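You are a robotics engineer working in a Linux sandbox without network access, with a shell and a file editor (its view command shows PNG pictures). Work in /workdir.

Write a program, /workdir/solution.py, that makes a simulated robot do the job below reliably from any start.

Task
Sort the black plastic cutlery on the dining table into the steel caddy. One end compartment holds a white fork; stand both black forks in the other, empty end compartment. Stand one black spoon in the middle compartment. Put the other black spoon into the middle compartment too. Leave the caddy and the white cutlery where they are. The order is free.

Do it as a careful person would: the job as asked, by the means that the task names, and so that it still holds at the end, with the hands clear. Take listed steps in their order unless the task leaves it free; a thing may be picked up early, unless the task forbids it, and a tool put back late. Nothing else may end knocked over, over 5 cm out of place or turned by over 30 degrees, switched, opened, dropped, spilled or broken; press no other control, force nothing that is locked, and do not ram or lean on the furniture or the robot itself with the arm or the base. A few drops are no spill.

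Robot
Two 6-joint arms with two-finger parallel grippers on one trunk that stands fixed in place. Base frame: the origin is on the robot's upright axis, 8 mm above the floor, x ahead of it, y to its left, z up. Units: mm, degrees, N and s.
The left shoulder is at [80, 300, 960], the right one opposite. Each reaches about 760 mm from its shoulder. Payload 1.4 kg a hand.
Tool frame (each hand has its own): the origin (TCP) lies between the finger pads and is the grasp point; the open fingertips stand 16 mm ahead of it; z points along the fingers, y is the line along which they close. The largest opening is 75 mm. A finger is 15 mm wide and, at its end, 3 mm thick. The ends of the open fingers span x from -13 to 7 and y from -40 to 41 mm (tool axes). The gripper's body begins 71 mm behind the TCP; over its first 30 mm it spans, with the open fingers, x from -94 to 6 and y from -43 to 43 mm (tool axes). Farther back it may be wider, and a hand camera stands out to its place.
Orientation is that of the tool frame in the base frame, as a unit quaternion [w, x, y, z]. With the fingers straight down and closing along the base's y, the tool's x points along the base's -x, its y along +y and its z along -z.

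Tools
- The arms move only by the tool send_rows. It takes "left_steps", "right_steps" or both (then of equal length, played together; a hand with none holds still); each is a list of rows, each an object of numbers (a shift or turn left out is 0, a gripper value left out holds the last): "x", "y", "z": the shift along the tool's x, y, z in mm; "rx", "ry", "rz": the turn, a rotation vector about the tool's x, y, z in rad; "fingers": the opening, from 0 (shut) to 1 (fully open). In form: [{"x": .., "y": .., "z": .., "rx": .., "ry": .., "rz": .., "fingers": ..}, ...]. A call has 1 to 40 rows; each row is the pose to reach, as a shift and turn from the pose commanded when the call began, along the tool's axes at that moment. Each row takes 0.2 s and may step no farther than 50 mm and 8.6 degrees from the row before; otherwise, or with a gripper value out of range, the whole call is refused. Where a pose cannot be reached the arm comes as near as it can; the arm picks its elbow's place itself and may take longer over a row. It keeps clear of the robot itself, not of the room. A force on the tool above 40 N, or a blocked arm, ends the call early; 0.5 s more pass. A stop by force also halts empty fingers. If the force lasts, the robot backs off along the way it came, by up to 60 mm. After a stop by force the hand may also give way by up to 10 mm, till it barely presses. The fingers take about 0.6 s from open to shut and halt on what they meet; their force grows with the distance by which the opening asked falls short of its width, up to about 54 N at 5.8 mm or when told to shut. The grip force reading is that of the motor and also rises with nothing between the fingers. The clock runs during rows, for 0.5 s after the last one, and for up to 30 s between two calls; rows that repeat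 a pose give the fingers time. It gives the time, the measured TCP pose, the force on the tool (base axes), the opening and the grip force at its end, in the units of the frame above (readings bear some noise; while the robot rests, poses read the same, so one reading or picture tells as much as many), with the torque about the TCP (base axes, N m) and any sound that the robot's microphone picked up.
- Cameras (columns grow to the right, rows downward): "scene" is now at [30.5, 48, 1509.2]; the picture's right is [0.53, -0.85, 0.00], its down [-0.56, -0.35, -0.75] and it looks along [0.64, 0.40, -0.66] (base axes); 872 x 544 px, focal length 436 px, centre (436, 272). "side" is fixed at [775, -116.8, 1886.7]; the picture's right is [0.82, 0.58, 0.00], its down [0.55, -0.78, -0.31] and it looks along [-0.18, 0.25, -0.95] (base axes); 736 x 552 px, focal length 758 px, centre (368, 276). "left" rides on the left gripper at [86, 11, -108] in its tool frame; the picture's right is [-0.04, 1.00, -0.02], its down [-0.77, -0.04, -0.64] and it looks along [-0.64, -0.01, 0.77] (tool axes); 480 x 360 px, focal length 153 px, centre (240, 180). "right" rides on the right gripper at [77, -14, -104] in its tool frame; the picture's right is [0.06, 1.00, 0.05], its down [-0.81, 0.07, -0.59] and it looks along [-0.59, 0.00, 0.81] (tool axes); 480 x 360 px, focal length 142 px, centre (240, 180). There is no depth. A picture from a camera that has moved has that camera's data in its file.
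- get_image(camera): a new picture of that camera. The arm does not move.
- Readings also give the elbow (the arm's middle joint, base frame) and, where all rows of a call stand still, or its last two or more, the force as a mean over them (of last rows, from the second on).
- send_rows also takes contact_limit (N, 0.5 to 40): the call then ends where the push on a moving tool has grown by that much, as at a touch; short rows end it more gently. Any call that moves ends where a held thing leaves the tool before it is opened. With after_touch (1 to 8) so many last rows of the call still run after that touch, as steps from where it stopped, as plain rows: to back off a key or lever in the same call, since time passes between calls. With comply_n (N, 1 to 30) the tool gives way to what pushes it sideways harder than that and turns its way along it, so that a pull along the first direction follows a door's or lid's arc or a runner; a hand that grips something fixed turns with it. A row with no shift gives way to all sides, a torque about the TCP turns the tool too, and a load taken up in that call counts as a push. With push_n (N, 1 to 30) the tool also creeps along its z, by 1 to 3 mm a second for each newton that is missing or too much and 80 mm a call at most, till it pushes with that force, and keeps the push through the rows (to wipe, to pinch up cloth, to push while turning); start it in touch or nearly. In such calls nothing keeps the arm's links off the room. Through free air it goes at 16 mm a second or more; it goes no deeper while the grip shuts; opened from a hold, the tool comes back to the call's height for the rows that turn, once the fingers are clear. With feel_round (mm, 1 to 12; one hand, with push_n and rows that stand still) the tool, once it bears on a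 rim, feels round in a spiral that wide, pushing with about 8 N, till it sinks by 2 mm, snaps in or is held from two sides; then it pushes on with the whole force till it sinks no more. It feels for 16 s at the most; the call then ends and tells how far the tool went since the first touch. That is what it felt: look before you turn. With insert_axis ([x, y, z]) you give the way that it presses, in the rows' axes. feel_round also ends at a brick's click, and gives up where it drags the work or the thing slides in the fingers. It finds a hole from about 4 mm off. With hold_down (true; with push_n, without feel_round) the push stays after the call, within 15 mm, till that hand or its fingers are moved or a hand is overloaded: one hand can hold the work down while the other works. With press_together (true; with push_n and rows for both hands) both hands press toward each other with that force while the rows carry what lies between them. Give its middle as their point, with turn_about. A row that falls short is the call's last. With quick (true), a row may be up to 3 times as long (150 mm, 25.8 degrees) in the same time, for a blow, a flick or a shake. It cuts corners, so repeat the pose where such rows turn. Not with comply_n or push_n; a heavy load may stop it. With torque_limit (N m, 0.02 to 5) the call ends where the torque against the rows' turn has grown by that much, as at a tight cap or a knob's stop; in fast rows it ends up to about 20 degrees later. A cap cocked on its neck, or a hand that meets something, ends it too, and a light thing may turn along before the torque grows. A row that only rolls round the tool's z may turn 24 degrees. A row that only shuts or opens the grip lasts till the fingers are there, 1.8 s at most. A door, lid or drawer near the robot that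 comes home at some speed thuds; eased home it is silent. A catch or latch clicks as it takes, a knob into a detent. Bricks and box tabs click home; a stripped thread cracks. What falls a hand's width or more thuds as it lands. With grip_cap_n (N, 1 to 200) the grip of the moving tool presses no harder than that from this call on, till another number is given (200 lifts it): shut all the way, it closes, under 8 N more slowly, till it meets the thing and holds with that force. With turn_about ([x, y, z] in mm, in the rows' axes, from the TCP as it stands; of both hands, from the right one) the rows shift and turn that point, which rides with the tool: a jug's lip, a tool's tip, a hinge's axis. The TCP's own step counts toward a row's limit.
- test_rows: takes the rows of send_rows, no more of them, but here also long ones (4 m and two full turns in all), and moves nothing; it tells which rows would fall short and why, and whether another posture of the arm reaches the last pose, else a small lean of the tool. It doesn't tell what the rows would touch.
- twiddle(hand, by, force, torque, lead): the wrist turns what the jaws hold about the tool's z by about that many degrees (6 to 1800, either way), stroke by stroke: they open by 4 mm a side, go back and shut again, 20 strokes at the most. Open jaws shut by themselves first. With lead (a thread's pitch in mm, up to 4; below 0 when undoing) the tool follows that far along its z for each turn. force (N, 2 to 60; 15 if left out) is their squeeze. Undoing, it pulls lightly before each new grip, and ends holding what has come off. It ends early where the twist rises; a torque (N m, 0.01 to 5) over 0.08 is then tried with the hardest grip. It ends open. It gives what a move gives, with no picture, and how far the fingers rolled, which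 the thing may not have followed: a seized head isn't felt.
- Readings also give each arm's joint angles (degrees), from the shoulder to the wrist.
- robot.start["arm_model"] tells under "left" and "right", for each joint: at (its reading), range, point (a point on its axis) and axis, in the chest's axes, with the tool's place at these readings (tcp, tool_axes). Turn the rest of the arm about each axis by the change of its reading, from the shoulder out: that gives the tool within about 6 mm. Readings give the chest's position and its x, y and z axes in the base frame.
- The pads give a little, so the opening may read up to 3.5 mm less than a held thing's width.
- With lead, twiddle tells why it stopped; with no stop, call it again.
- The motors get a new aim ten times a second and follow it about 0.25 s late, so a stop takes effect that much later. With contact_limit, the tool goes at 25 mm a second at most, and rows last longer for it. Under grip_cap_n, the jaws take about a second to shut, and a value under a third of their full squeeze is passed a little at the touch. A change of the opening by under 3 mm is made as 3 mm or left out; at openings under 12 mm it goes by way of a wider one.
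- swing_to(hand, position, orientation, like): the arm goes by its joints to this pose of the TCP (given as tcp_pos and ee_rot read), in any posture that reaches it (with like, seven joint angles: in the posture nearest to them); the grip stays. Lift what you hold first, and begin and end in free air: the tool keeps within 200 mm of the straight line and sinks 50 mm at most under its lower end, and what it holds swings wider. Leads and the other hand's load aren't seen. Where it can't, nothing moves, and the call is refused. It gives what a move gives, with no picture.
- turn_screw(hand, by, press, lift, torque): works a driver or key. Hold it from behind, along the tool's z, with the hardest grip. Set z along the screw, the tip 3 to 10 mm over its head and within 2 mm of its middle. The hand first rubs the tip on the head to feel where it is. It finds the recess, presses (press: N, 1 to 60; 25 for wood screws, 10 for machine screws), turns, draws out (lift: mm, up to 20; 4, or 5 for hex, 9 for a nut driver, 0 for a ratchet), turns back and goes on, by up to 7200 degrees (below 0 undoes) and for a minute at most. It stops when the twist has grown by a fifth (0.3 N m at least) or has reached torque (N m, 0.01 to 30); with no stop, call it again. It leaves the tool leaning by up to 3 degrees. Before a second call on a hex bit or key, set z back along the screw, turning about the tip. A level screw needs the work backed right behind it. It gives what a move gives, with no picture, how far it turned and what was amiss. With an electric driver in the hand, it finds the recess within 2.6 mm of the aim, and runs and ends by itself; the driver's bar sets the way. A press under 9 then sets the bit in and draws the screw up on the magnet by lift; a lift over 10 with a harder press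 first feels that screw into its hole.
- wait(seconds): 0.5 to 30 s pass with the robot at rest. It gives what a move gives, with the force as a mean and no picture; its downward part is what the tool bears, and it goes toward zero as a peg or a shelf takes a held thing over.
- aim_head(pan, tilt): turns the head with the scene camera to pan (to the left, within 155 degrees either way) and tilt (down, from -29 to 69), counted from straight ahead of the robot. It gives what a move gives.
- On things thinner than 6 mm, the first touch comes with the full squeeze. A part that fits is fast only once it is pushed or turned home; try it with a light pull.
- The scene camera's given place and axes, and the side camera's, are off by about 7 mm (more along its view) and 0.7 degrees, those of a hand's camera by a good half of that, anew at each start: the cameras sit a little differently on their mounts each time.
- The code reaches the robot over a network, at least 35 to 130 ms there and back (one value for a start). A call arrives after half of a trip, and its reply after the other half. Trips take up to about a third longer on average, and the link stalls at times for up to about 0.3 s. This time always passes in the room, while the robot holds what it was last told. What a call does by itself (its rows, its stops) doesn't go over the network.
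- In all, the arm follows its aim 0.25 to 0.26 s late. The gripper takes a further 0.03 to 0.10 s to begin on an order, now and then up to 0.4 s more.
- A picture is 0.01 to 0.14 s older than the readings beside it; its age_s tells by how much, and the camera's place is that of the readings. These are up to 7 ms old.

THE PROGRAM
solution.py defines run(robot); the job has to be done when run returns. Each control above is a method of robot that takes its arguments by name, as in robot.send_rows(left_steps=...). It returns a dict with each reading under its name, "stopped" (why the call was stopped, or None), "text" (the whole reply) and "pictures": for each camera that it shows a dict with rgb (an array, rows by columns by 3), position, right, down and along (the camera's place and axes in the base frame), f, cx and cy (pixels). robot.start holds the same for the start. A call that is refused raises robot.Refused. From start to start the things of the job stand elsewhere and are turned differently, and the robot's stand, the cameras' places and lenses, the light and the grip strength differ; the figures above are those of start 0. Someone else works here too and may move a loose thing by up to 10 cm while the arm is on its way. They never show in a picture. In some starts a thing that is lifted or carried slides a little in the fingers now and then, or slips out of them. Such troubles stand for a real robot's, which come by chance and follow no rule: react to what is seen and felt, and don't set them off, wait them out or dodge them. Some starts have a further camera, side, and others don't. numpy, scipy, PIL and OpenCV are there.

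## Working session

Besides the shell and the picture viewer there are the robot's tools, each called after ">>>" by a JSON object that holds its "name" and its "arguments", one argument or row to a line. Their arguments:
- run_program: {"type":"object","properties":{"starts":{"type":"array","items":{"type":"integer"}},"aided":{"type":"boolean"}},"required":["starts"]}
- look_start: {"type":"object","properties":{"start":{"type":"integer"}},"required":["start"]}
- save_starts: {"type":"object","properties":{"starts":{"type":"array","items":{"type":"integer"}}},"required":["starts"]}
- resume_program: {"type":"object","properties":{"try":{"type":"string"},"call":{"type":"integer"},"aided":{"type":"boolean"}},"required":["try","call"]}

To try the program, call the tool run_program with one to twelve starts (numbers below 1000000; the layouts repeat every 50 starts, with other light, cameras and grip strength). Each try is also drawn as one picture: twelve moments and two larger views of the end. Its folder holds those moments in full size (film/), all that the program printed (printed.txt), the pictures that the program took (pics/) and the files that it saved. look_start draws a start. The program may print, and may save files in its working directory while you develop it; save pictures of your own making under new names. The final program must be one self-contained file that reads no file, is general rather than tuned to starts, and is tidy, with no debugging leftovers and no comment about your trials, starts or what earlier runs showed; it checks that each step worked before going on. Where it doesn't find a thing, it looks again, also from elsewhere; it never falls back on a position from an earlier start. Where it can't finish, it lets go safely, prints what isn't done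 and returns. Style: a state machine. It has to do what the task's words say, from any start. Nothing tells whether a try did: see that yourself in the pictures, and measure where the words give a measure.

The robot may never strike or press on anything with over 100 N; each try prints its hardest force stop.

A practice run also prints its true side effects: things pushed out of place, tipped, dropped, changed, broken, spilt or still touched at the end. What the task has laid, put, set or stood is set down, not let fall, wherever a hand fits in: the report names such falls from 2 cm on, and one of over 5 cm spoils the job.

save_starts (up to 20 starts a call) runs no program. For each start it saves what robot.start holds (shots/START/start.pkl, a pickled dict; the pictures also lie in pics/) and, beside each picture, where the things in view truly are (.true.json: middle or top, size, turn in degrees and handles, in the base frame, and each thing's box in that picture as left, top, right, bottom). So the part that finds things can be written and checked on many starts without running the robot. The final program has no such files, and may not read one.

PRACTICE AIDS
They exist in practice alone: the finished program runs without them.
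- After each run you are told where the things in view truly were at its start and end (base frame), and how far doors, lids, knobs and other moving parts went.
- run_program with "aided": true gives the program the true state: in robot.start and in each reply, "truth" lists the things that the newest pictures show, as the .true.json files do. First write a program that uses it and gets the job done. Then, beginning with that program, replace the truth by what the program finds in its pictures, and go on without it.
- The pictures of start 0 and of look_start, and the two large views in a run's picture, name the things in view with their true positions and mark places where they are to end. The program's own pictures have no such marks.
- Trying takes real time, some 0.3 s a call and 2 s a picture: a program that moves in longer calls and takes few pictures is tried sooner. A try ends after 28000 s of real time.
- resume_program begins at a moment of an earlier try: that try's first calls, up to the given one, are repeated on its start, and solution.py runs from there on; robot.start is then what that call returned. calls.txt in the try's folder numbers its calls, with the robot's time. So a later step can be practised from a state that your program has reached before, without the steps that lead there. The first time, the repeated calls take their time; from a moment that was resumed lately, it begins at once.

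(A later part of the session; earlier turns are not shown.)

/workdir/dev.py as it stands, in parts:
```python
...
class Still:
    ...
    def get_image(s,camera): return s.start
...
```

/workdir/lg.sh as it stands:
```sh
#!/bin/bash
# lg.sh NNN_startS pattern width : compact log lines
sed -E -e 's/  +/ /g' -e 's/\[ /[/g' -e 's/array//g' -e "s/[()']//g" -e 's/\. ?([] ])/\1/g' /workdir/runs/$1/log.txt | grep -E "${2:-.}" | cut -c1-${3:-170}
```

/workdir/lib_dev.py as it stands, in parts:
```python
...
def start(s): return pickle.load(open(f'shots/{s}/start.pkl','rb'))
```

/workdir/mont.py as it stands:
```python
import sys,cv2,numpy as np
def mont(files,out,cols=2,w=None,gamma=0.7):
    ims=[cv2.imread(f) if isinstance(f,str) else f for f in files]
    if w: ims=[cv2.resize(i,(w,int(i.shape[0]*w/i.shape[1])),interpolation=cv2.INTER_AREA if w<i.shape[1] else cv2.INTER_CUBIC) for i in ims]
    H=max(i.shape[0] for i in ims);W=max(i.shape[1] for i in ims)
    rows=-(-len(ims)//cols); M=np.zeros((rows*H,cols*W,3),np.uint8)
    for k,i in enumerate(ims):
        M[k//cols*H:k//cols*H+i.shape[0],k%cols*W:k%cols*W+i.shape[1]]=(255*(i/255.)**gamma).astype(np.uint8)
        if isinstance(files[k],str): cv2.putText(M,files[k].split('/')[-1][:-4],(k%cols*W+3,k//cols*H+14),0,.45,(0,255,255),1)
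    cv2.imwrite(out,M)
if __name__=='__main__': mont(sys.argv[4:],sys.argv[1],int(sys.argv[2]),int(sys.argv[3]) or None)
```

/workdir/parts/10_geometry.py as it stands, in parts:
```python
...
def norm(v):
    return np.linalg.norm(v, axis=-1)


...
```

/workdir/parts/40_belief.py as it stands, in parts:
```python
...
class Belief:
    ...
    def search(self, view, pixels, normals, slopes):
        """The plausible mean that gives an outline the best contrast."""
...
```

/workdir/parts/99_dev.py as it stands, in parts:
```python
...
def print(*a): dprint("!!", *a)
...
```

```bash
cd /workdir && for s in 3 5 8 20; do echo "-- $s"; bash lg.sh 015_start$s . 175 | awk '/cost .* (left|right)/{c=$0} {b[NR]=$0} /no hold/{print c; for(i=NR-9;i<NR-1;i++) print b[i]}' | grep -v "fingers:"; done
```

```text
-- 3
 cost 4.1 right fork [450.5 -490 88.1] pad [58.2 0 8.5] z [-25.9 0 -96.6] x -1 spot None q [-6.1 36.4 94.6 50.5 15.3 -95.4] cpu 2.2
 142 r n1 tool [452.3 -438 25] lag [1.4 1.1 2.9] 0.6 w 42.5 
 143 r n1 tool [453.1 -437.2 23] lag [2.7 1 4.4] 0.5 w 42.5 
 144 r n1 tool [451.1 -437.3 19.9] lag [2.1 0.9 4.8] 0.7 w 42.5 
 145 r n1 tool [450.4 -437 17.3] lag [0.8 1 5.7] 0.6 w 42.5 
 146 r n1 tool [450.8 -437.2 16.9] lag [-0.1 1 8.9] 0.7 w 42.5 
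 147 r n1 tool [450.8 -437.4 16.7] lag [-1 0.7 12.2] 0.7 w 42.5 
 148 r n1 tool [450.8 -438.5 16.4] lag [-2 -0.7 15.6] 0.8 w 42.5 
 149 r n2 tool [460.2 -438.1 16.5] lag [7.4 -0.2 15] 2.5 w 0.0 
-- 5
 cost 4.7 left fork [544 233.2 88.6] pad [60.4 0 8.5] z [-25.9 0 -96.6] x -1 spot None q [9.2 60.6 50.7 72.4 14.3 -83.6] cpu 1.6
 227 left fork0: ok n64 0.88 sur 0 [543.7 231.1 88.3] z 822.6 s 1.099 ERR [0.7 0.1 2.1] 0.3 0.0
== grasp t=343.4
 228 l n1 tool [545.4 292.2 28.4] lag [1.4 1.9 3.7] 0.8 w 43.7 
 229 l n1 tool [541.6 290.3 18.8] lag [-2.5 0.5 -2.4] 0.7 w 43.7 
 230 l n1 tool [548.3 291 22.6] lag [0.8 -0.4 5] 0.4 w 43.7 
 231 l n1 tool [546.8 291.9 18.8] lag [2.3 0.1 4.6] 0.9 w 43.7 
 232 l n1 tool [546.6 292 18.6] lag [3.7 0.6 7.8] 1.4 w 43.7 
 233 l n2 tool [545 290.7 17.8] lag [2.1 -0.5 7.9] 0.8 w 0.0 
-- 8
 cost 5.4 right fork [459.7 -218.3 144.9] pad [58.3 0 8.5] z [-34.2 0 -94] x -1 spot None q [32.2 34.8 125.2 11.6 18.1 -111.3] cpu 4.0
== grasp t=328.4
 193 r n1 tool [415.8 -185.1 32.1] lag [-6.8 2.3 -1.1] 0.8 w 42.9 
 194 r n1 tool [410.8 -188 28.1] lag [-6.9 1.2 -1.5] 0.9 w 42.9 
 195 r n1 tool [408.7 -188.3 23.8] lag [-9.3 -0.1 -2.3] 1.2 w 42.9 
 196 r n1 tool [409.8 -188 19.7] lag [-10.5 -0.9 -3.1] 1.6 w 42.9 
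 197 r n1 tool [411.4 -187.1 18.9] lag [-10.2 -0.9 -0.5] 1.4 w 43.2 
 198 r n1 tool [411.7 -188.8 18.4] lag [-9.6 -2.7 2.5] 1.1 w 43.2 
 199 r n2 tool [415.3 -185.3 17.4] lag [-6.2 0.4 2.7] 0.2 w 0.0 
-- 20
 cost 30.0 left fork [660.9 27.9 -173.4] pad [5.4 0 13.7] z [-57.4 34.6 -74.2] x 1 spot [568.2, 205.1], -120 q [-22 68.5 43.1 26.8 1.8 -35.6] cpu 2.0
 209 l n1 tool [651.3 26.7 23.9] lag [2.3 -0.9 8.5] 0.9 w 27.1 
 210 l n1 tool [651.6 27.1 23.6] lag [2.6 -1.3 11.6] 1.1 w 27.0 
 211 l n1 tool [652 27.4 23.7] lag [3.2 -1.5 15.2] 1.2 w 27.0 
 212 l n1 tool [651.4 26.6 23.2] lag [3.3 -2.5 18.2] 1.4 w 27.0 
 213 l n2 tool [651.9 27.1 22.8] lag [3.8 -2 18.1] 1.5 w 6.8 
== lift t=322.0
 214 l n2 tool [652.4 26.9 29.9] lag [0.5 -0.2 1.1] 0.2 w 6.8 tip [-30 -104.3 12.9] 
 215 l n3 tool [651.6 26.8 47.4] lag [-0.3 0 -6.5] 0.8 w 0.9 tip [-30.3 -104.9 33] 
```

```bash
cd /workdir && bash lg.sh 015_start20 . 150 | awk '/== aim/{n++; f=1} /== survey/{f=0} f && n==1'; bash lg.sh 015_start2 . 150 | grep -B7 "does not see"; bash lg.sh 015_start0 . 150 | grep -B5 "does not see"
```

```text
== aim t=48.1
 29 scene caddy: ok n77 1.00 sur 0 [806.5 130 346] z 808.4 s 1.077 ERR [1.5 -0 3.1] -0.0 0.0
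 30 left held: ok n54 0.98 sur 0 [1.3 0.4 -0.2 3.2 1.2 -2.1] ERR [1.1 4.8 4.4] -1.1 -1.5
 29 scene held: out of sight
 31 l n1 tool [767.8 167.4 308.3] lag [-2.5 -2 -0.4] 0.7 w 35.2 tip [-4.3 18.8 176.2] 
 32 l n2 tool [773.1 165.3 288.2] lag [-1.6 -1.2 10.1] 1.0 w 35.2 tip [1.9 18.2 156.2] 
 33 l n1 tool [772.7 164.8 279.2] lag [-0.8 -0.2 4.6] 0.6 w 35.2 tip [-3.1 17.2 145.8] 
 cost 7.5 seat [-3.6 6.9] head 0 q [-10.2 51.9 52.5 -22.7 3.3 -0.3] [-9.9 63.8 58.3 -30.7 4.2 0.1]
== lower t=51.5
 34 l n5 tool [777.2 164.3 248.3] lag [-0.6 0.4 10.5] 0.8 w 35.2 tip [-2.1 17.7 113.9] 
 35 l n6 tool [776 163.3 209.4] lag [-1.2 -0.4 12.1] 0.6 w 35.2 tip [-8.7 16.8 73.8] 
 36 l n5 tool [777.5 162.5 176.2] lag [-0.1 -1.9 11.3] 0.8 w 35.2 tip [-10.7 15.7 39.8] 
 37 l n3 tool [778.5 163.9 151] lag [-0.7 -1.1 4.3] 0.3 w 35.2 tip [-14.6 17.2 13.9] 
 38 l n1 tool [781.5 162.2 152] lag [0.4 -1.2 7.8] 0.6 w 35.2 tip [-10 16.3 15] 
 39 l n1 tool [781.4 162.2 152.4] lag [1.5 -1.5 11.7] 1.1 w 35.2 tip [-9.9 16.3 15.5] 
 40 l n1 tool [780.4 162.9 149.2] lag [1.6 -1.1 12.4] 1.5 w 35.2 tip [-11.3 17.1 12.3] 
== release t=60.0
 41 l n2 tool [780.3 163 147.1] lag [1.4 -1 10.3] 0.9 w 46.2 tip [-13 17.2 9.9] 
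 42 l n5 tool [777.6 164.5 154.3] lag [-0.5 -1 -17.4] 1.4 w 46.2 
 43 l n4 tool [748.4 170.4 177] lag [-0.2 -1.9 -11.2] 1.3 w 46.2 
== retire t=64.2
 44 l n1 tool [747.5 169.9 173.5] lag [-0.9 -0.5 -9.5] 0.8 w 46.2 
 45 l n3 tool [748.4 169.8 193.2] lag [0.1 0.1 -14.8] 1.1 w 46.2 
 46 l n3 tool [749.3 168 238] lag [1.3 -0.7 -14.9] 1.2 w 46.2 
 47 l n22 tool [332 304.7 724.1] lag [-2.3 1.7 1.6] 0.5 w 46.2 
 154 r n20 tool [502.9 24.4 249.1] lag [0.9 -1.3 2.1] 0.9 w 75.1 
 155 right fingers: ok n50 0.94 sur 5 [1 2 9.3 -0 0.1 0.2]
 155 right caddy: ok n92 0.80 sur 3 [788 107.8 12.7] z 807.7 s 1.061 ERR [-4 4.8 -4.6] -0.3 0.0
 155 right fork0: out of sight
 156 r n1 tool [501.1 25.1 238.6] lag [0.5 1.6 -8.6] 1.0 w 75.1 
 157 right fingers: ok n50 0.90 sur 0 [0.8 2.1 9.5 0.1 0.2 0.4]
 157 right caddy: FAIL n92 0.48 sur 2 [788 107.8 12.7] z 807.7 s 1.061 ERR [-4 4.8 -4.5] -0.3 0.0
!! calibrate: the hand does not see the caddy
 308 l n3 tool [559.8 293.2 82.3] lag [-2.1 0.4 -9.8] 1.1 w 22.4 tip [-215.1 -36.3 69.2] 
 309 left held: ok n50 0.92 sur 4 [6.4 0 1.4 -0.2 -0.9 0.4] ERR [-2.8 -3.8 6.2] -0.1 0.2
== carry t=439.8
 310 l n22 tool [631.3 126.8 185.3] lag [-0.4 2.4 -6.4] 1.1 w 22.4 tip [-210.6 -45.4 52.2] 
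 311 left caddy: FAIL n70 0.56 sur 2 [810.7 168.5 351.6] z 799.2 s 0.981 ERR [-2.3 -2.5 3] 0.6 0.0
!! carry: the hand does not see the caddy
```

```bash
cd /workdir && cat > solution.py <<'E'
import numpy as np
def run(robot):
    for h in ("left","right"):
        if robot.start[h+"_tcp_pos"][2] < 1000:
            r = robot.get_image(camera=h)
            p = np.array(robot.start[h+"_tcp_pos"])
            print(h, p, robot.start[h+"_width"], robot.start[h+"_grip_force"], [t for t in r["truth"] if "centre" in t and np.linalg.norm(t["centre"]-p) < 90])
E
```

```text
(no output)
```

>>> {"name": "resume_program", "arguments": {
  "try": "015_start3",
  "call": 149,
  "aided": true
}}

```text
start 3: the program ran to its end; ended at 240 s after 1 calls; force stops 0; side effects: none; picture: runs/016_start3/film.png
truly, at the start (base frame, mm): plastic fork middle [444.0, -492.0, 825.0], turned 89.0 degrees; left caddy compartment top [675.0, -446.0, 829.0], turned -52.0 degrees; plastic fork middle [476.0, -331.0, 825.0], turned -48.0 degrees; plastic spoon middle [772.0, -264.0, 825.0], turned 101.0 degrees; middle caddy compartment top [713.0, -495.0, 829.0], turned -52.0 degrees; plastic spoon middle [551.0, -250.0, 825.0], turned -82.0 degrees; plastic fork middle [474.0, -701.0, 825.0], turned 49.0 degrees; plastic fork middle [505.0, -694.0, 823.0], turned 52.0 degrees; plastic fork middle [521.0, -701.0, 831.0], turned 24.0 degrees; plastic spoon middle [503.0, -735.0, 831.0], turned 25.0 degrees; plastic fork middle [534.0, -709.0, 825.0], turned 46.0 degrees; plastic fork middle [514.0, -782.0, 825.0], turned 57.0 degrees; plastic fork middle [531.0, -803.0, 828.0], turned 34.0 degrees; plastic spoon middle [556.0, -734.0, 830.0], turned 70.0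 degrees; plastic fork middle [554.0, -801.0, 833.0], turned 7.0 degrees; plastic fork middle [545.0, -823.0, 827.0], turned 58.0 degrees
truly, at the end (base frame, mm): plastic fork middle [404.0, -573.0, 825.0], turned 79.0 degrees; left caddy compartment top [675.0, -445.0, 829.0], turned -52.0 degrees; plastic fork middle [476.0, -331.0, 825.0], turned -48.0 degrees; plastic spoon middle [680.0, -490.0, 910.0], turned -179.0 degrees; middle caddy compartment top [712.0, -494.0, 829.0], turned -52.0 degrees; plastic spoon middle [716.0, -464.0, 911.0], turned 162.0 degrees; plastic fork middle [505.0, -694.0, 823.0], turned 52.0 degrees; cutlery caddy middle [712.0, -494.0, 884.0], turned -52.0 degrees; plastic fork middle [474.0, -701.0, 825.0], turned 49.0 degrees; plastic fork middle [521.0, -701.0, 831.0], turned 24.0 degrees; plastic fork middle [534.0, -709.0, 825.0], turned 46.0 degrees; plastic spoon middle [503.0, -735.0, 831.0], turned 25.0 degrees; plastic spoon middle [599.0, -708.0, 825.0], turned 59.0 degrees; plastic spoon middle [556.0, -734.0, 830.0], turned 70.0 degrees; plastic fork middle [768.0, -529.0, 911.0], turned 40.0 degrees; plastic fork middle [514.0, -782.0, 825.0], turned 57.0 degrees
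right [ 454.2 -435.   833.3] 0.0 45.7 []
```

```bash
cd /workdir && cat > solution.py <<'E'
import numpy as np
def run(robot):
    def show(r, tag):
        p = np.array(r["right_tcp_pos"]); t = robot.get_image(camera="right")["truth"]
        t = min((t for t in t if "centre" in t), key=lambda t: np.linalg.norm(t["centre"]-p))
        print(tag, r["time_s"], p, r["right_width"], r["right_grip_force"], r["stopped"], t["centre"], t["yaw"], t["tilt"])
    show(robot.start, "start")
    for cap in (12, 12, 20, 30, 200):
        show(robot.send_rows(right_steps=[{"fingers": 0.0}] * 2, grip_cap_n=cap), cap)
E
```

```text
(no output)
```

>>> {"name": "resume_program", "arguments": {
  "try": "015_start3",
  "call": 148,
  "aided": true
}}

```text
start 3: the program ran to its end; ended at 246 s after 11 calls; force stops 0; side effects: black fork is still touched; picture: runs/017_start3/film.png
truly, at the start (base frame, mm): plastic fork middle [444.0, -492.0, 825.0], turned 89.0 degrees; left caddy compartment top [675.0, -446.0, 829.0], turned -52.0 degrees; plastic fork middle [476.0, -331.0, 825.0], turned -48.0 degrees; plastic spoon middle [772.0, -264.0, 825.0], turned 101.0 degrees; middle caddy compartment top [713.0, -495.0, 829.0], turned -52.0 degrees; plastic spoon middle [551.0, -250.0, 825.0], turned -82.0 degrees; plastic fork middle [474.0, -701.0, 825.0], turned 49.0 degrees; plastic fork middle [505.0, -694.0, 823.0], turned 52.0 degrees; plastic fork middle [521.0, -701.0, 831.0], turned 24.0 degrees; plastic spoon middle [503.0, -735.0, 831.0], turned 25.0 degrees; plastic fork middle [534.0, -709.0, 825.0], turned 46.0 degrees; plastic fork middle [514.0, -782.0, 825.0], turned 57.0 degrees; plastic fork middle [531.0, -803.0, 828.0],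 turned 34.0 degrees; plastic spoon middle [556.0, -734.0, 830.0], turned 70.0 degrees; plastic fork middle [554.0, -801.0, 833.0], turned 7.0 degrees; plastic fork middle [545.0, -823.0, 827.0], turned 58.0 degrees
truly, at the end (base frame, mm): plastic fork middle [443.0, -511.0, 826.0], turned 87.0 degrees; left caddy compartment top [675.0, -445.0, 829.0], turned -52.0 degrees; plastic fork middle [476.0, -331.0, 825.0], turned -48.0 degrees; plastic spoon middle [680.0, -490.0, 910.0], turned -179.0 degrees; middle caddy compartment top [712.0, -494.0, 829.0], turned -52.0 degrees; plastic spoon middle [716.0, -464.0, 911.0], turned 162.0 degrees; plastic fork middle [505.0, -694.0, 823.0], turned 52.0 degrees; plastic fork middle [474.0, -701.0, 825.0], turned 49.0 degrees; cutlery caddy middle [712.0, -494.0, 884.0], turned -52.0 degrees; plastic fork middle [521.0, -701.0, 831.0], turned 24.0 degrees; plastic fork middle [534.0, -709.0, 825.0], turned 46.0 degrees; plastic spoon middle [503.0, -735.0, 831.0], turned 25.0 degrees; plastic spoon middle [599.0, -708.0, 825.0], turned 59.0 degrees; plastic spoon middle [556.0, -734.0, 830.0], turned 70.0 degrees; plastic fork middle [768.0, -529.0, 911.0], turned 40.0 degrees; plastic fork middle [514.0, -782.0, 825.0], turned 57.0 degrees
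start 238.1 [ 444.8 -435.6  833.7] 42.5 1.1 None [444.0, -492.0, 825.0] 89.0 0
12 240.7 [ 447.  -436.4  833.7] 23.6 8.6 None [442.0, -511.0, 826.0] 87.0 1
12 241.9 [ 447.  -436.4  833.7] 23.6 8.6 None [442.0, -511.0, 826.0] 87.0 1
20 243.0 [ 448.6 -436.7  833.7] 23.2 16.2 None [443.0, -511.0, 826.0] 87.0 1
30 244.2 [ 448.6 -436.7  833.7] 23.2 27.8 None [443.0, -511.0, 826.0] 87.0 1
200 245.4 [ 448.6 -436.7  833.7] 22.9 57.4 None [443.0, -511.0, 826.0] 87.0 1
```

```bash
cd /workdir && cat > tmp/t_gr.py <<'E'
import re,sys,glob,numpy as np
for d in sorted(sum((glob.glob(f'runs/{a}*') for a in sys.argv[2:]),[])):
    st=''; cur=None
    for l in open(d+'/log.txt'):
        l=re.sub(r' +',' ',l.strip()).replace('[ ','[')
        if l.startswith('=='): st=l.split()[1]
        m=re.match(r'cost \S+ (\w)\w+ (\w+) .* pad \[(\S+) \S+ (\S+?) ?\] z \[(\S+) (\S+) .* spot (\S+)',l)
        if m: cur=dict(h=f'{m[1]} x{float(m[3]):.0f} t{-float(m[5]):.0f} r{float(m[6]):.0f}',k=m[2]+('D' if m[7]=='None' else 'x'),g=[],goal=float(m[4]))
        m=re.match(r'\d+ \w n\d+ tool \[(.*?)\] lag \[(.*?)\] (\S+) w (\S+)',l)
        if m and st=='grasp': cur['g'].append((np.array(m[1].split(),float),np.array(m[2].split(),float),float(m[4])))
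        end=None
        m=re.search(r'held: (\w+) .*?\[(.*?)\]',l)
        if m and st=='lift': end=m[1]+' '+' '.join(f'{float(v):.0f}' for v in m[2].split())
        if l.startswith('!!') and st in('lift','grasp'): end=l[:40]
        if st=='lay_down': end='ok'
        if end and cur and len(cur['g'])>1:
            a,b=cur['g'][-2:]
            if re.match(sys.argv[1],cur['k']): print(d[5:].replace('start',''),cur['k'][0],cur['h'],f'z{a[0][2]:.0f} lag{a[1][2]:.0f} jump{np.linalg.norm((b[0]-a[0])[:2]):.0f} w{b[2]}',end)
            cur=None
E
python3 tmp/t_gr.py forkD 013 014 015; echo; python3 tmp/t_gr.py spoonD 015
```

```text
013_0 f l x49 t17 r0 z17 lag11 jump3 w23.2 ok 2 0 1 1 0 -2
013_0 f l x49 t17 r0 z19 lag11 jump3 w23.5 !! lift: stopped in row 3 (left hand): t
013_0 f l x49 t7 r0 z18 lag10 jump2 w23.5 ok 0 0 0 0 -1 1
013_0 f l x49 t34 r0 z16 lag13 jump3 w23.2 ok -0 0 0 1 1 -1
013_13 f r x48 t7 r0 z22 lag10 jump3 w22.7 ok 3 0 1 0 1 0
013_13 f r x48 t34 r0 z20 lag10 jump5 w22.7 ok 0 0 0 2 -1 -1
013_4 f r x49 t34 r0 z17 lag8 jump2 w23.1 ok -1 -0 0 -1 1 1
013_4 f l x49 t7 r0 z20 lag16 jump4 w23.4 ok 2 -0 0 -1 -0 2
013_7 f r x50 t34 r0 z17 lag14 jump3 w23.4 ok -1 -0 0 -1 -0 0
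013_7 f l x50 t34 r0 z18 lag15 jump1 w23.4 ok -2 0 -0 1 1 -1
014_1 f l x51 t7 r0 z17 lag11 jump1 w24.1 ok -1 0 0 1 2 -1
014_1 f l x51 t34 r0 z16 lag14 jump3 w23.9 ok 0 0 1 2 0 -1
014_16 f r x54 t34 r0 z19 lag13 jump3 w25.5 ok 1 -0 1 1 -2 0
014_16 f r x54 t34 r0 z16 lag15 jump3 w25.5 ok -2 0 -0 1 -1 -1
014_20 f l x54 t34 r0 z17 lag14 jump2 w25.3 ok -0 0 0 2 0 -0
014_20 f l x54 t34 r0 z18 lag12 jump4 w25.3 ok -2 -0 -0 -0 0 1
014_24 f l x51 t7 r-7 z21 lag9 jump2 w24.1 !! lift: stopped in row 1 (left hand): t
014_24 f l x51 t26 r0 z15 lag10 jump2 w24.4 ok -1 0 0 2 1 -1
014_24 f l x51 t34 r0 z16 lag12 jump3 w24.3 ok 1 0 0 2 0 -1
014_26 f r x52 t26 r0 z17 lag12 jump3 w24.4 ok -1 -0 -0 -1 1 -0
014_26 f r x52 t26 r0 z17 lag13 jump1 w24.4 ok -0 -0 0 -1 1 0
014_3 f r x53 t34 r0 z16 lag14 jump1 w24.8 ok -0 0 0 1 -2 -2
014_3 f r x53 t7 r7 z22 lag6 jump1 w0.0 !! lift: the fingers have no hold of the
014_3 f r x53 t26 r0 z18 lag16 jump2 w24.8 ok -0 -0 0 -2 1 0
015_0 f l x54 t26 r0 z17 lag14 jump4 w22.1 ok 5 0 1 0 -0 -0
015_0 f l x54 t17 r0 z19 lag12 jump2 w23.0 !! lift: stopped in row 2 (left hand): t
015_0 f l x54 t26 r0 z16 lag19 jump1 w22.4 ok 6 0 1 -0 -1 0
015_2 f l x58 t34 r0 z16 lag18 jump3 w24.1 ok 7 0 1 0 -1 1
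015_2 f l x58 t34 r0 z19 lag11 jump1 w23.8 ok 8 0 2 1 0 -1
015_20 f l x59 t34 r0 z20 lag15 jump2 w24.1 ok 5 0 0 1 2 1
015_20 f l x59 t34 r0 z19 lag6 jump0 w23.8 ok 7 0 1 -0 1 0
015_20 f l x59 t34 r0 z17 lag17 jump3 w24.1 ok 4 0 0 -0 1 0
015_3 f r x58 t26 r0 z16 lag16 jump9 w0.0 !! lift: the fingers have no hold of the
015_3 f r x58 t26 r0 z20 lag12 jump1 w23.2 ok 6 -0 1 -1 -0 -1
015_3 f r x58 t7 r7 z21 lag6 jump2 w23.6 ok 6 0 0 -3 -1 -0
015_5 f l x60 t26 r0 z19 lag8 jump2 w0.0 !! lift: the fingers have no hold of the
015_5 f l x60 t26 r0 z18 lag17 jump1 w0.0 !! grasp: stopped in row 1 (left hand): 
015_5 f l x60 t34 r0 z17 lag15 jump1 w25.1 ok 5 -0 0 -0 0 0
015_5 f l x60 t34 r0 z19 lag11 jump2 w24.8 ok 6 0 1 -0 1 -1
015_8 f r x58 t34 r0 z18 lag2 jump5 w0.0 !! lift: the fingers have no hold of the
015_8 f r x58 t34 r0 z20 lag7 jump1 w23.8 ok 4 -0 0 0 1 -0
015_8 f r x58 t34 r0 z17 lag6 jump7 w23.8 ok 6 -0 1 -1 0 0

015_0 s l x51 t17 r0 z21 lag16 jump6 w32.5 ok 2 0 1 0 -1 -1
015_0 s l x50 t26 r0 z17 lag15 jump3 w32.5 ok 1 0 1 -1 -1 -2
015_2 s l x54 t7 r0 z16 lag6 jump0 w35.0 ok -0 0 1 1 2 1
015_2 s l x54 t17 r0 z16 lag16 jump3 w35.0 ok -2 0 0 -0 0 1
015_20 s l x56 t7 r-7 z22 lag15 jump5 w35.2 ok 1 0 0 3 1 -2
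015_20 s l x55 t17 r0 z18 lag18 jump3 w35.2 ok 1 0 0 -0 1 1
015_3 s r x55 t17 r7 z28 lag14 jump6 w34.7 ok 3 -0 1 -1 0 1
015_3 s r x54 t17 r0 z18 lag13 jump3 w34.7 ok 0 -0 0 -0 1 -2
015_5 s l x56 t7 r0 z18 lag18 jump3 w36.3 ok 2 0 0 0 1 -1
015_5 s l x56 t7 r0 z18 lag15 jump4 w36.3 ok 1 -0 0 -1 1 2
015_8 s l x55 t26 r0 z21 lag9 jump2 w34.6 !! lift: stopped in row 3 (left hand): t
015_8 s l x54 t26 r0 z23 lag12 jump3 w34.6 ok -0 0 1 -0 0 1
015_8 s l x54 t17 r0 z18 lag15 jump1 w34.6 ok 1 -0 1 -1 0 1
```

```bash
cd /workdir && cat > solution.py <<'E'
import numpy as np
def run(robot):
    a=np.radians(-14); R=np.array([[np.cos(a),np.sin(a),0],[-np.sin(a),np.cos(a),0],[0,0,1]]); C=np.array([805,130,805.])
    def show(r, tag):
        p = np.array(r["left_tcp_pos"]); t = robot.get_image(camera="left")["truth"]
        t = min((t for t in t if "spoon" in t["name"]), key=lambda t: np.linalg.norm(t["centre"]-p))
        print(tag, (R@(p-C)).round(), r["left_width"], (R@(t["centre"]-C)).round(), t["yaw"], t["tilt"], t["foot_top_z"])
    show(robot.start, "start")
    show(robot.send_rows(left_steps=[{"fingers": 46.2/75}] * 2), "open")
    for k in range(3):
        show(robot.send_rows(left_steps=[{"x": -6.0*i} for i in (1,2,3)]), "up")
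    for k in range(2):
        show(robot.send_rows(left_steps=[{"x": -6.0*i} for i in (1,2,3,4)]), "up")
E
```

```text
(no output)
```

>>> {"name": "resume_program", "arguments": {
  "try": "015_start20",
  "call": 40,
  "aided": true
}}

```text
start 20: the program ran to its end; ended at 68 s after 13 calls; force stops 0; side effects: none; picture: runs/018_start20/film.png
truly, at the start (base frame, mm): plastic fork middle [664.0, 27.0, 811.0], turned -173.0 degrees; left caddy compartment top [744.0, 145.0, 815.0], turned -14.0 degrees; plastic fork middle [530.0, 109.0, 811.0], turned -178.0 degrees; plastic spoon middle [732.0, 320.0, 811.0], turned 168.0 degrees; middle caddy compartment top [805.0, 130.0, 815.0], turned -14.0 degrees; plastic spoon middle [483.0, 275.0, 811.0], turned -83.0 degrees; plastic fork middle [794.0, -183.0, 811.0], turned 94.0 degrees; cutlery caddy middle [805.0, 130.0, 871.0], turned -14.0 degrees; plastic fork middle [811.0, -156.0, 809.0], turned 97.0 degrees
truly, at the end (base frame, mm): plastic fork middle [664.0, 27.0, 811.0], turned -173.0 degrees; left caddy compartment top [744.0, 145.0, 815.0], turned -14.0 degrees; plastic fork middle [530.0, 109.0, 811.0], turned -178.0 degrees; plastic spoon middle [732.0, 320.0, 811.0], turned 168.0 degrees; middle caddy compartment top [805.0, 130.0, 815.0], turned -14.0 degrees; plastic spoon middle [799.0, 147.0, 889.0], turned 147.0 degrees; plastic fork middle [870.0, 137.0, 899.0], turned 77.0 degrees; cutlery caddy middle [805.0, 130.0, 871.0], turned -14.0 degrees; plastic spoon middle [885.0, -101.0, 811.0], turned 104.0 degrees; plastic spoon middle [1058.0, 239.0, 819.0], turned 168.0 degrees; plastic spoon middle [1062.0, 234.0, 821.0], turned -152.0 degrees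; clear plastic bag middle [1068.0, 163.0, 809.0], its own corners [[942.0, -66.0, 806.0], [1214.0, -55.0, 807.0], [1197.0, 394.0, 811.0], [923.0, 385.0, 821.0]], 99% lying open; plastic fork middle [1064.0, 220.0, 816.0], turned -175.0 degrees; plastic spoon middle [874.0, -149.0, 816.0], turned 115.0 degrees; plastic fork middle [1060.0, 272.0, 811.0], turned 179.0 degrees; plastic fork middle [1076.0, 265.0, 821.0], turned 15.0 degrees
start [-30.  26. 143.] 35.2 [-20.  21.  93.] 119.0 94 [813.0, 982.0]
open [-31.  26. 141.] 46.2 [-10.  15.  84.] 148.0 113 [809.0, 970.0]
up [-32.  26. 138.] 46.2 [-10.  15.  84.] 148.0 113 [809.0, 970.0]
up [-32.  25. 150.] 46.2 [-10.  15.  84.] 147.0 113 [809.0, 970.0]
up [-30.  26. 166.] 46.2 [-10.  15.  84.] 147.0 113 [809.0, 970.0]
up [-28.  27. 191.] 46.2 [-10.  15.  84.] 147.0 113 [809.0, 970.0]
up [-26.  27. 222.] 46.2 [-10.  15.  84.] 147.0 113 [809.0, 970.0]
```

```bash
cd /workdir && cat > solution.py <<'E'
import numpy as np
def run(robot):
    a=np.radians(-14); R=np.array([[np.cos(a),np.sin(a),0],[-np.sin(a),np.cos(a),0],[0,0,1]]); C=np.array([805,130,805.])
    def show(r, tag):
        p = np.array(r["left_tcp_pos"]); t = robot.get_image(camera="left")["truth"]
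        t = min((t for t in t if "spoon" in t["name"]), key=lambda t: np.linalg.norm(t["centre"]-p))
        print(tag, (R@(p-C)).round(), r["left_width"], r["left_grip_force"], (R@(t["centre"]-C)).round(), t["yaw"], t["tilt"], t["foot_top_z"], t["size"])
    for cap in (10, 3, 1):
        show(robot.send_rows(left_steps=[{"fingers": 0}] * 2, grip_cap_n=cap), cap)
    for w in (37, 40, 43, 46):
        show(robot.send_rows(left_steps=[{"fingers": w/75}] * 2), "open")
E
```

```text
(no output)
```

>>> {"name": "resume_program", "arguments": {
  "try": "015_start20",
  "call": 40,
  "aided": true
}}

```text
start 20: the program ran to its end; ended at 69 s after 14 calls; force stops 0; side effects: the hand isn't clear of black spoon; picture: runs/019_start20/film.png
truly, at the start (base frame, mm): plastic fork middle [664.0, 27.0, 811.0], turned -173.0 degrees; left caddy compartment top [744.0, 145.0, 815.0], turned -14.0 degrees; plastic fork middle [530.0, 109.0, 811.0], turned -178.0 degrees; plastic spoon middle [732.0, 320.0, 811.0], turned 168.0 degrees; middle caddy compartment top [805.0, 130.0, 815.0], turned -14.0 degrees; plastic spoon middle [483.0, 275.0, 811.0], turned -83.0 degrees; plastic fork middle [794.0, -183.0, 811.0], turned 94.0 degrees; cutlery caddy middle [805.0, 130.0, 871.0], turned -14.0 degrees; plastic fork middle [811.0, -156.0, 809.0], turned 97.0 degrees
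truly, at the end (base frame, mm): plastic fork middle [664.0, 27.0, 811.0], turned -173.0 degrees; left caddy compartment top [744.0, 145.0, 815.0], turned -14.0 degrees; plastic fork middle [530.0, 109.0, 811.0], turned -178.0 degrees; plastic spoon middle [732.0, 320.0, 811.0], turned 168.0 degrees; middle caddy compartment top [805.0, 130.0, 815.0], turned -14.0 degrees; plastic spoon middle [800.0, 147.0, 889.0], turned 145.0 degrees; cutlery caddy middle [805.0, 130.0, 871.0], turned -14.0 degrees; plastic fork middle [870.0, 137.0, 899.0], turned 77.0 degrees; plastic spoon middle [885.0, -101.0, 811.0], turned 104.0 degrees; plastic spoon middle [1058.0, 239.0, 819.0], turned 168.0 degrees; plastic spoon middle [1062.0, 234.0, 821.0], turned -152.0 degrees; clear plastic bag middle [1068.0, 163.0, 809.0], its own corners [[942.0, -66.0, 806.0], [1214.0, -55.0, 807.0], [1197.0, 394.0, 811.0], [923.0, 385.0, 821.0]], 99% lying open; plastic fork middle [1064.0, 220.0, 816.0], turned -175.0 degrees; plastic spoon middle [874.0, -149.0, 816.0], turned 115.0 degrees; plastic fork middle [1060.0, 272.0, 811.0], turned 179.0 degrees; plastic fork middle [1076.0, 265.0, 821.0], turned 15.0 degrees
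10 [-30.  26. 143.] 35.7 13.5 [-20.  21.  93.] 119.0 94 [813.0, 982.0] [166.0, 36.0, 13.0]
3 [-30.  26. 143.] 35.9 6.8 [-20.  21.  93.] 119.0 94 [813.0, 982.0] [166.0, 36.0, 13.0]
1 [-30.  24. 143.] 36.0 4.5 [-19.  20.  93.] 119.0 94 [813.0, 982.0] [166.0, 36.0, 13.0]
open [-32.  25. 139.] 36.0 0.0 [-9. 15. 84.] 145.0 113 [809.0, 970.0] [166.0, 36.0, 13.0]
open [-32.  26. 139.] 40.0 0.1 [-9. 15. 84.] 145.0 113 [809.0, 970.0] [166.0, 36.0, 13.0]
open [-32.  26. 139.] 43.0 0.0 [-9. 15. 84.] 145.0 113 [809.0, 970.0] [166.0, 36.0, 13.0]
open [-32.  26. 139.] 46.0 0.1 [-9. 15. 84.] 145.0 113 [809.0, 970.0] [166.0, 36.0, 13.0]
```

```bash
cd /workdir && python3 mont.py tmp/m.png 2 700 runs/015_start2/fit/157_right.jpg runs/015_start0/fit/311_left.jpg; cat runs/01[345]*/log.txt | grep -E "(left|right) caddy: (ok|FAIL)" | awk '{printf "%.1f\n", $6}' | sort | uniq -c | tr '\n' ' '
```

```text
      1 0.5       3 0.6      14 0.7      45 0.8      43 0.9       6 1.0 
```

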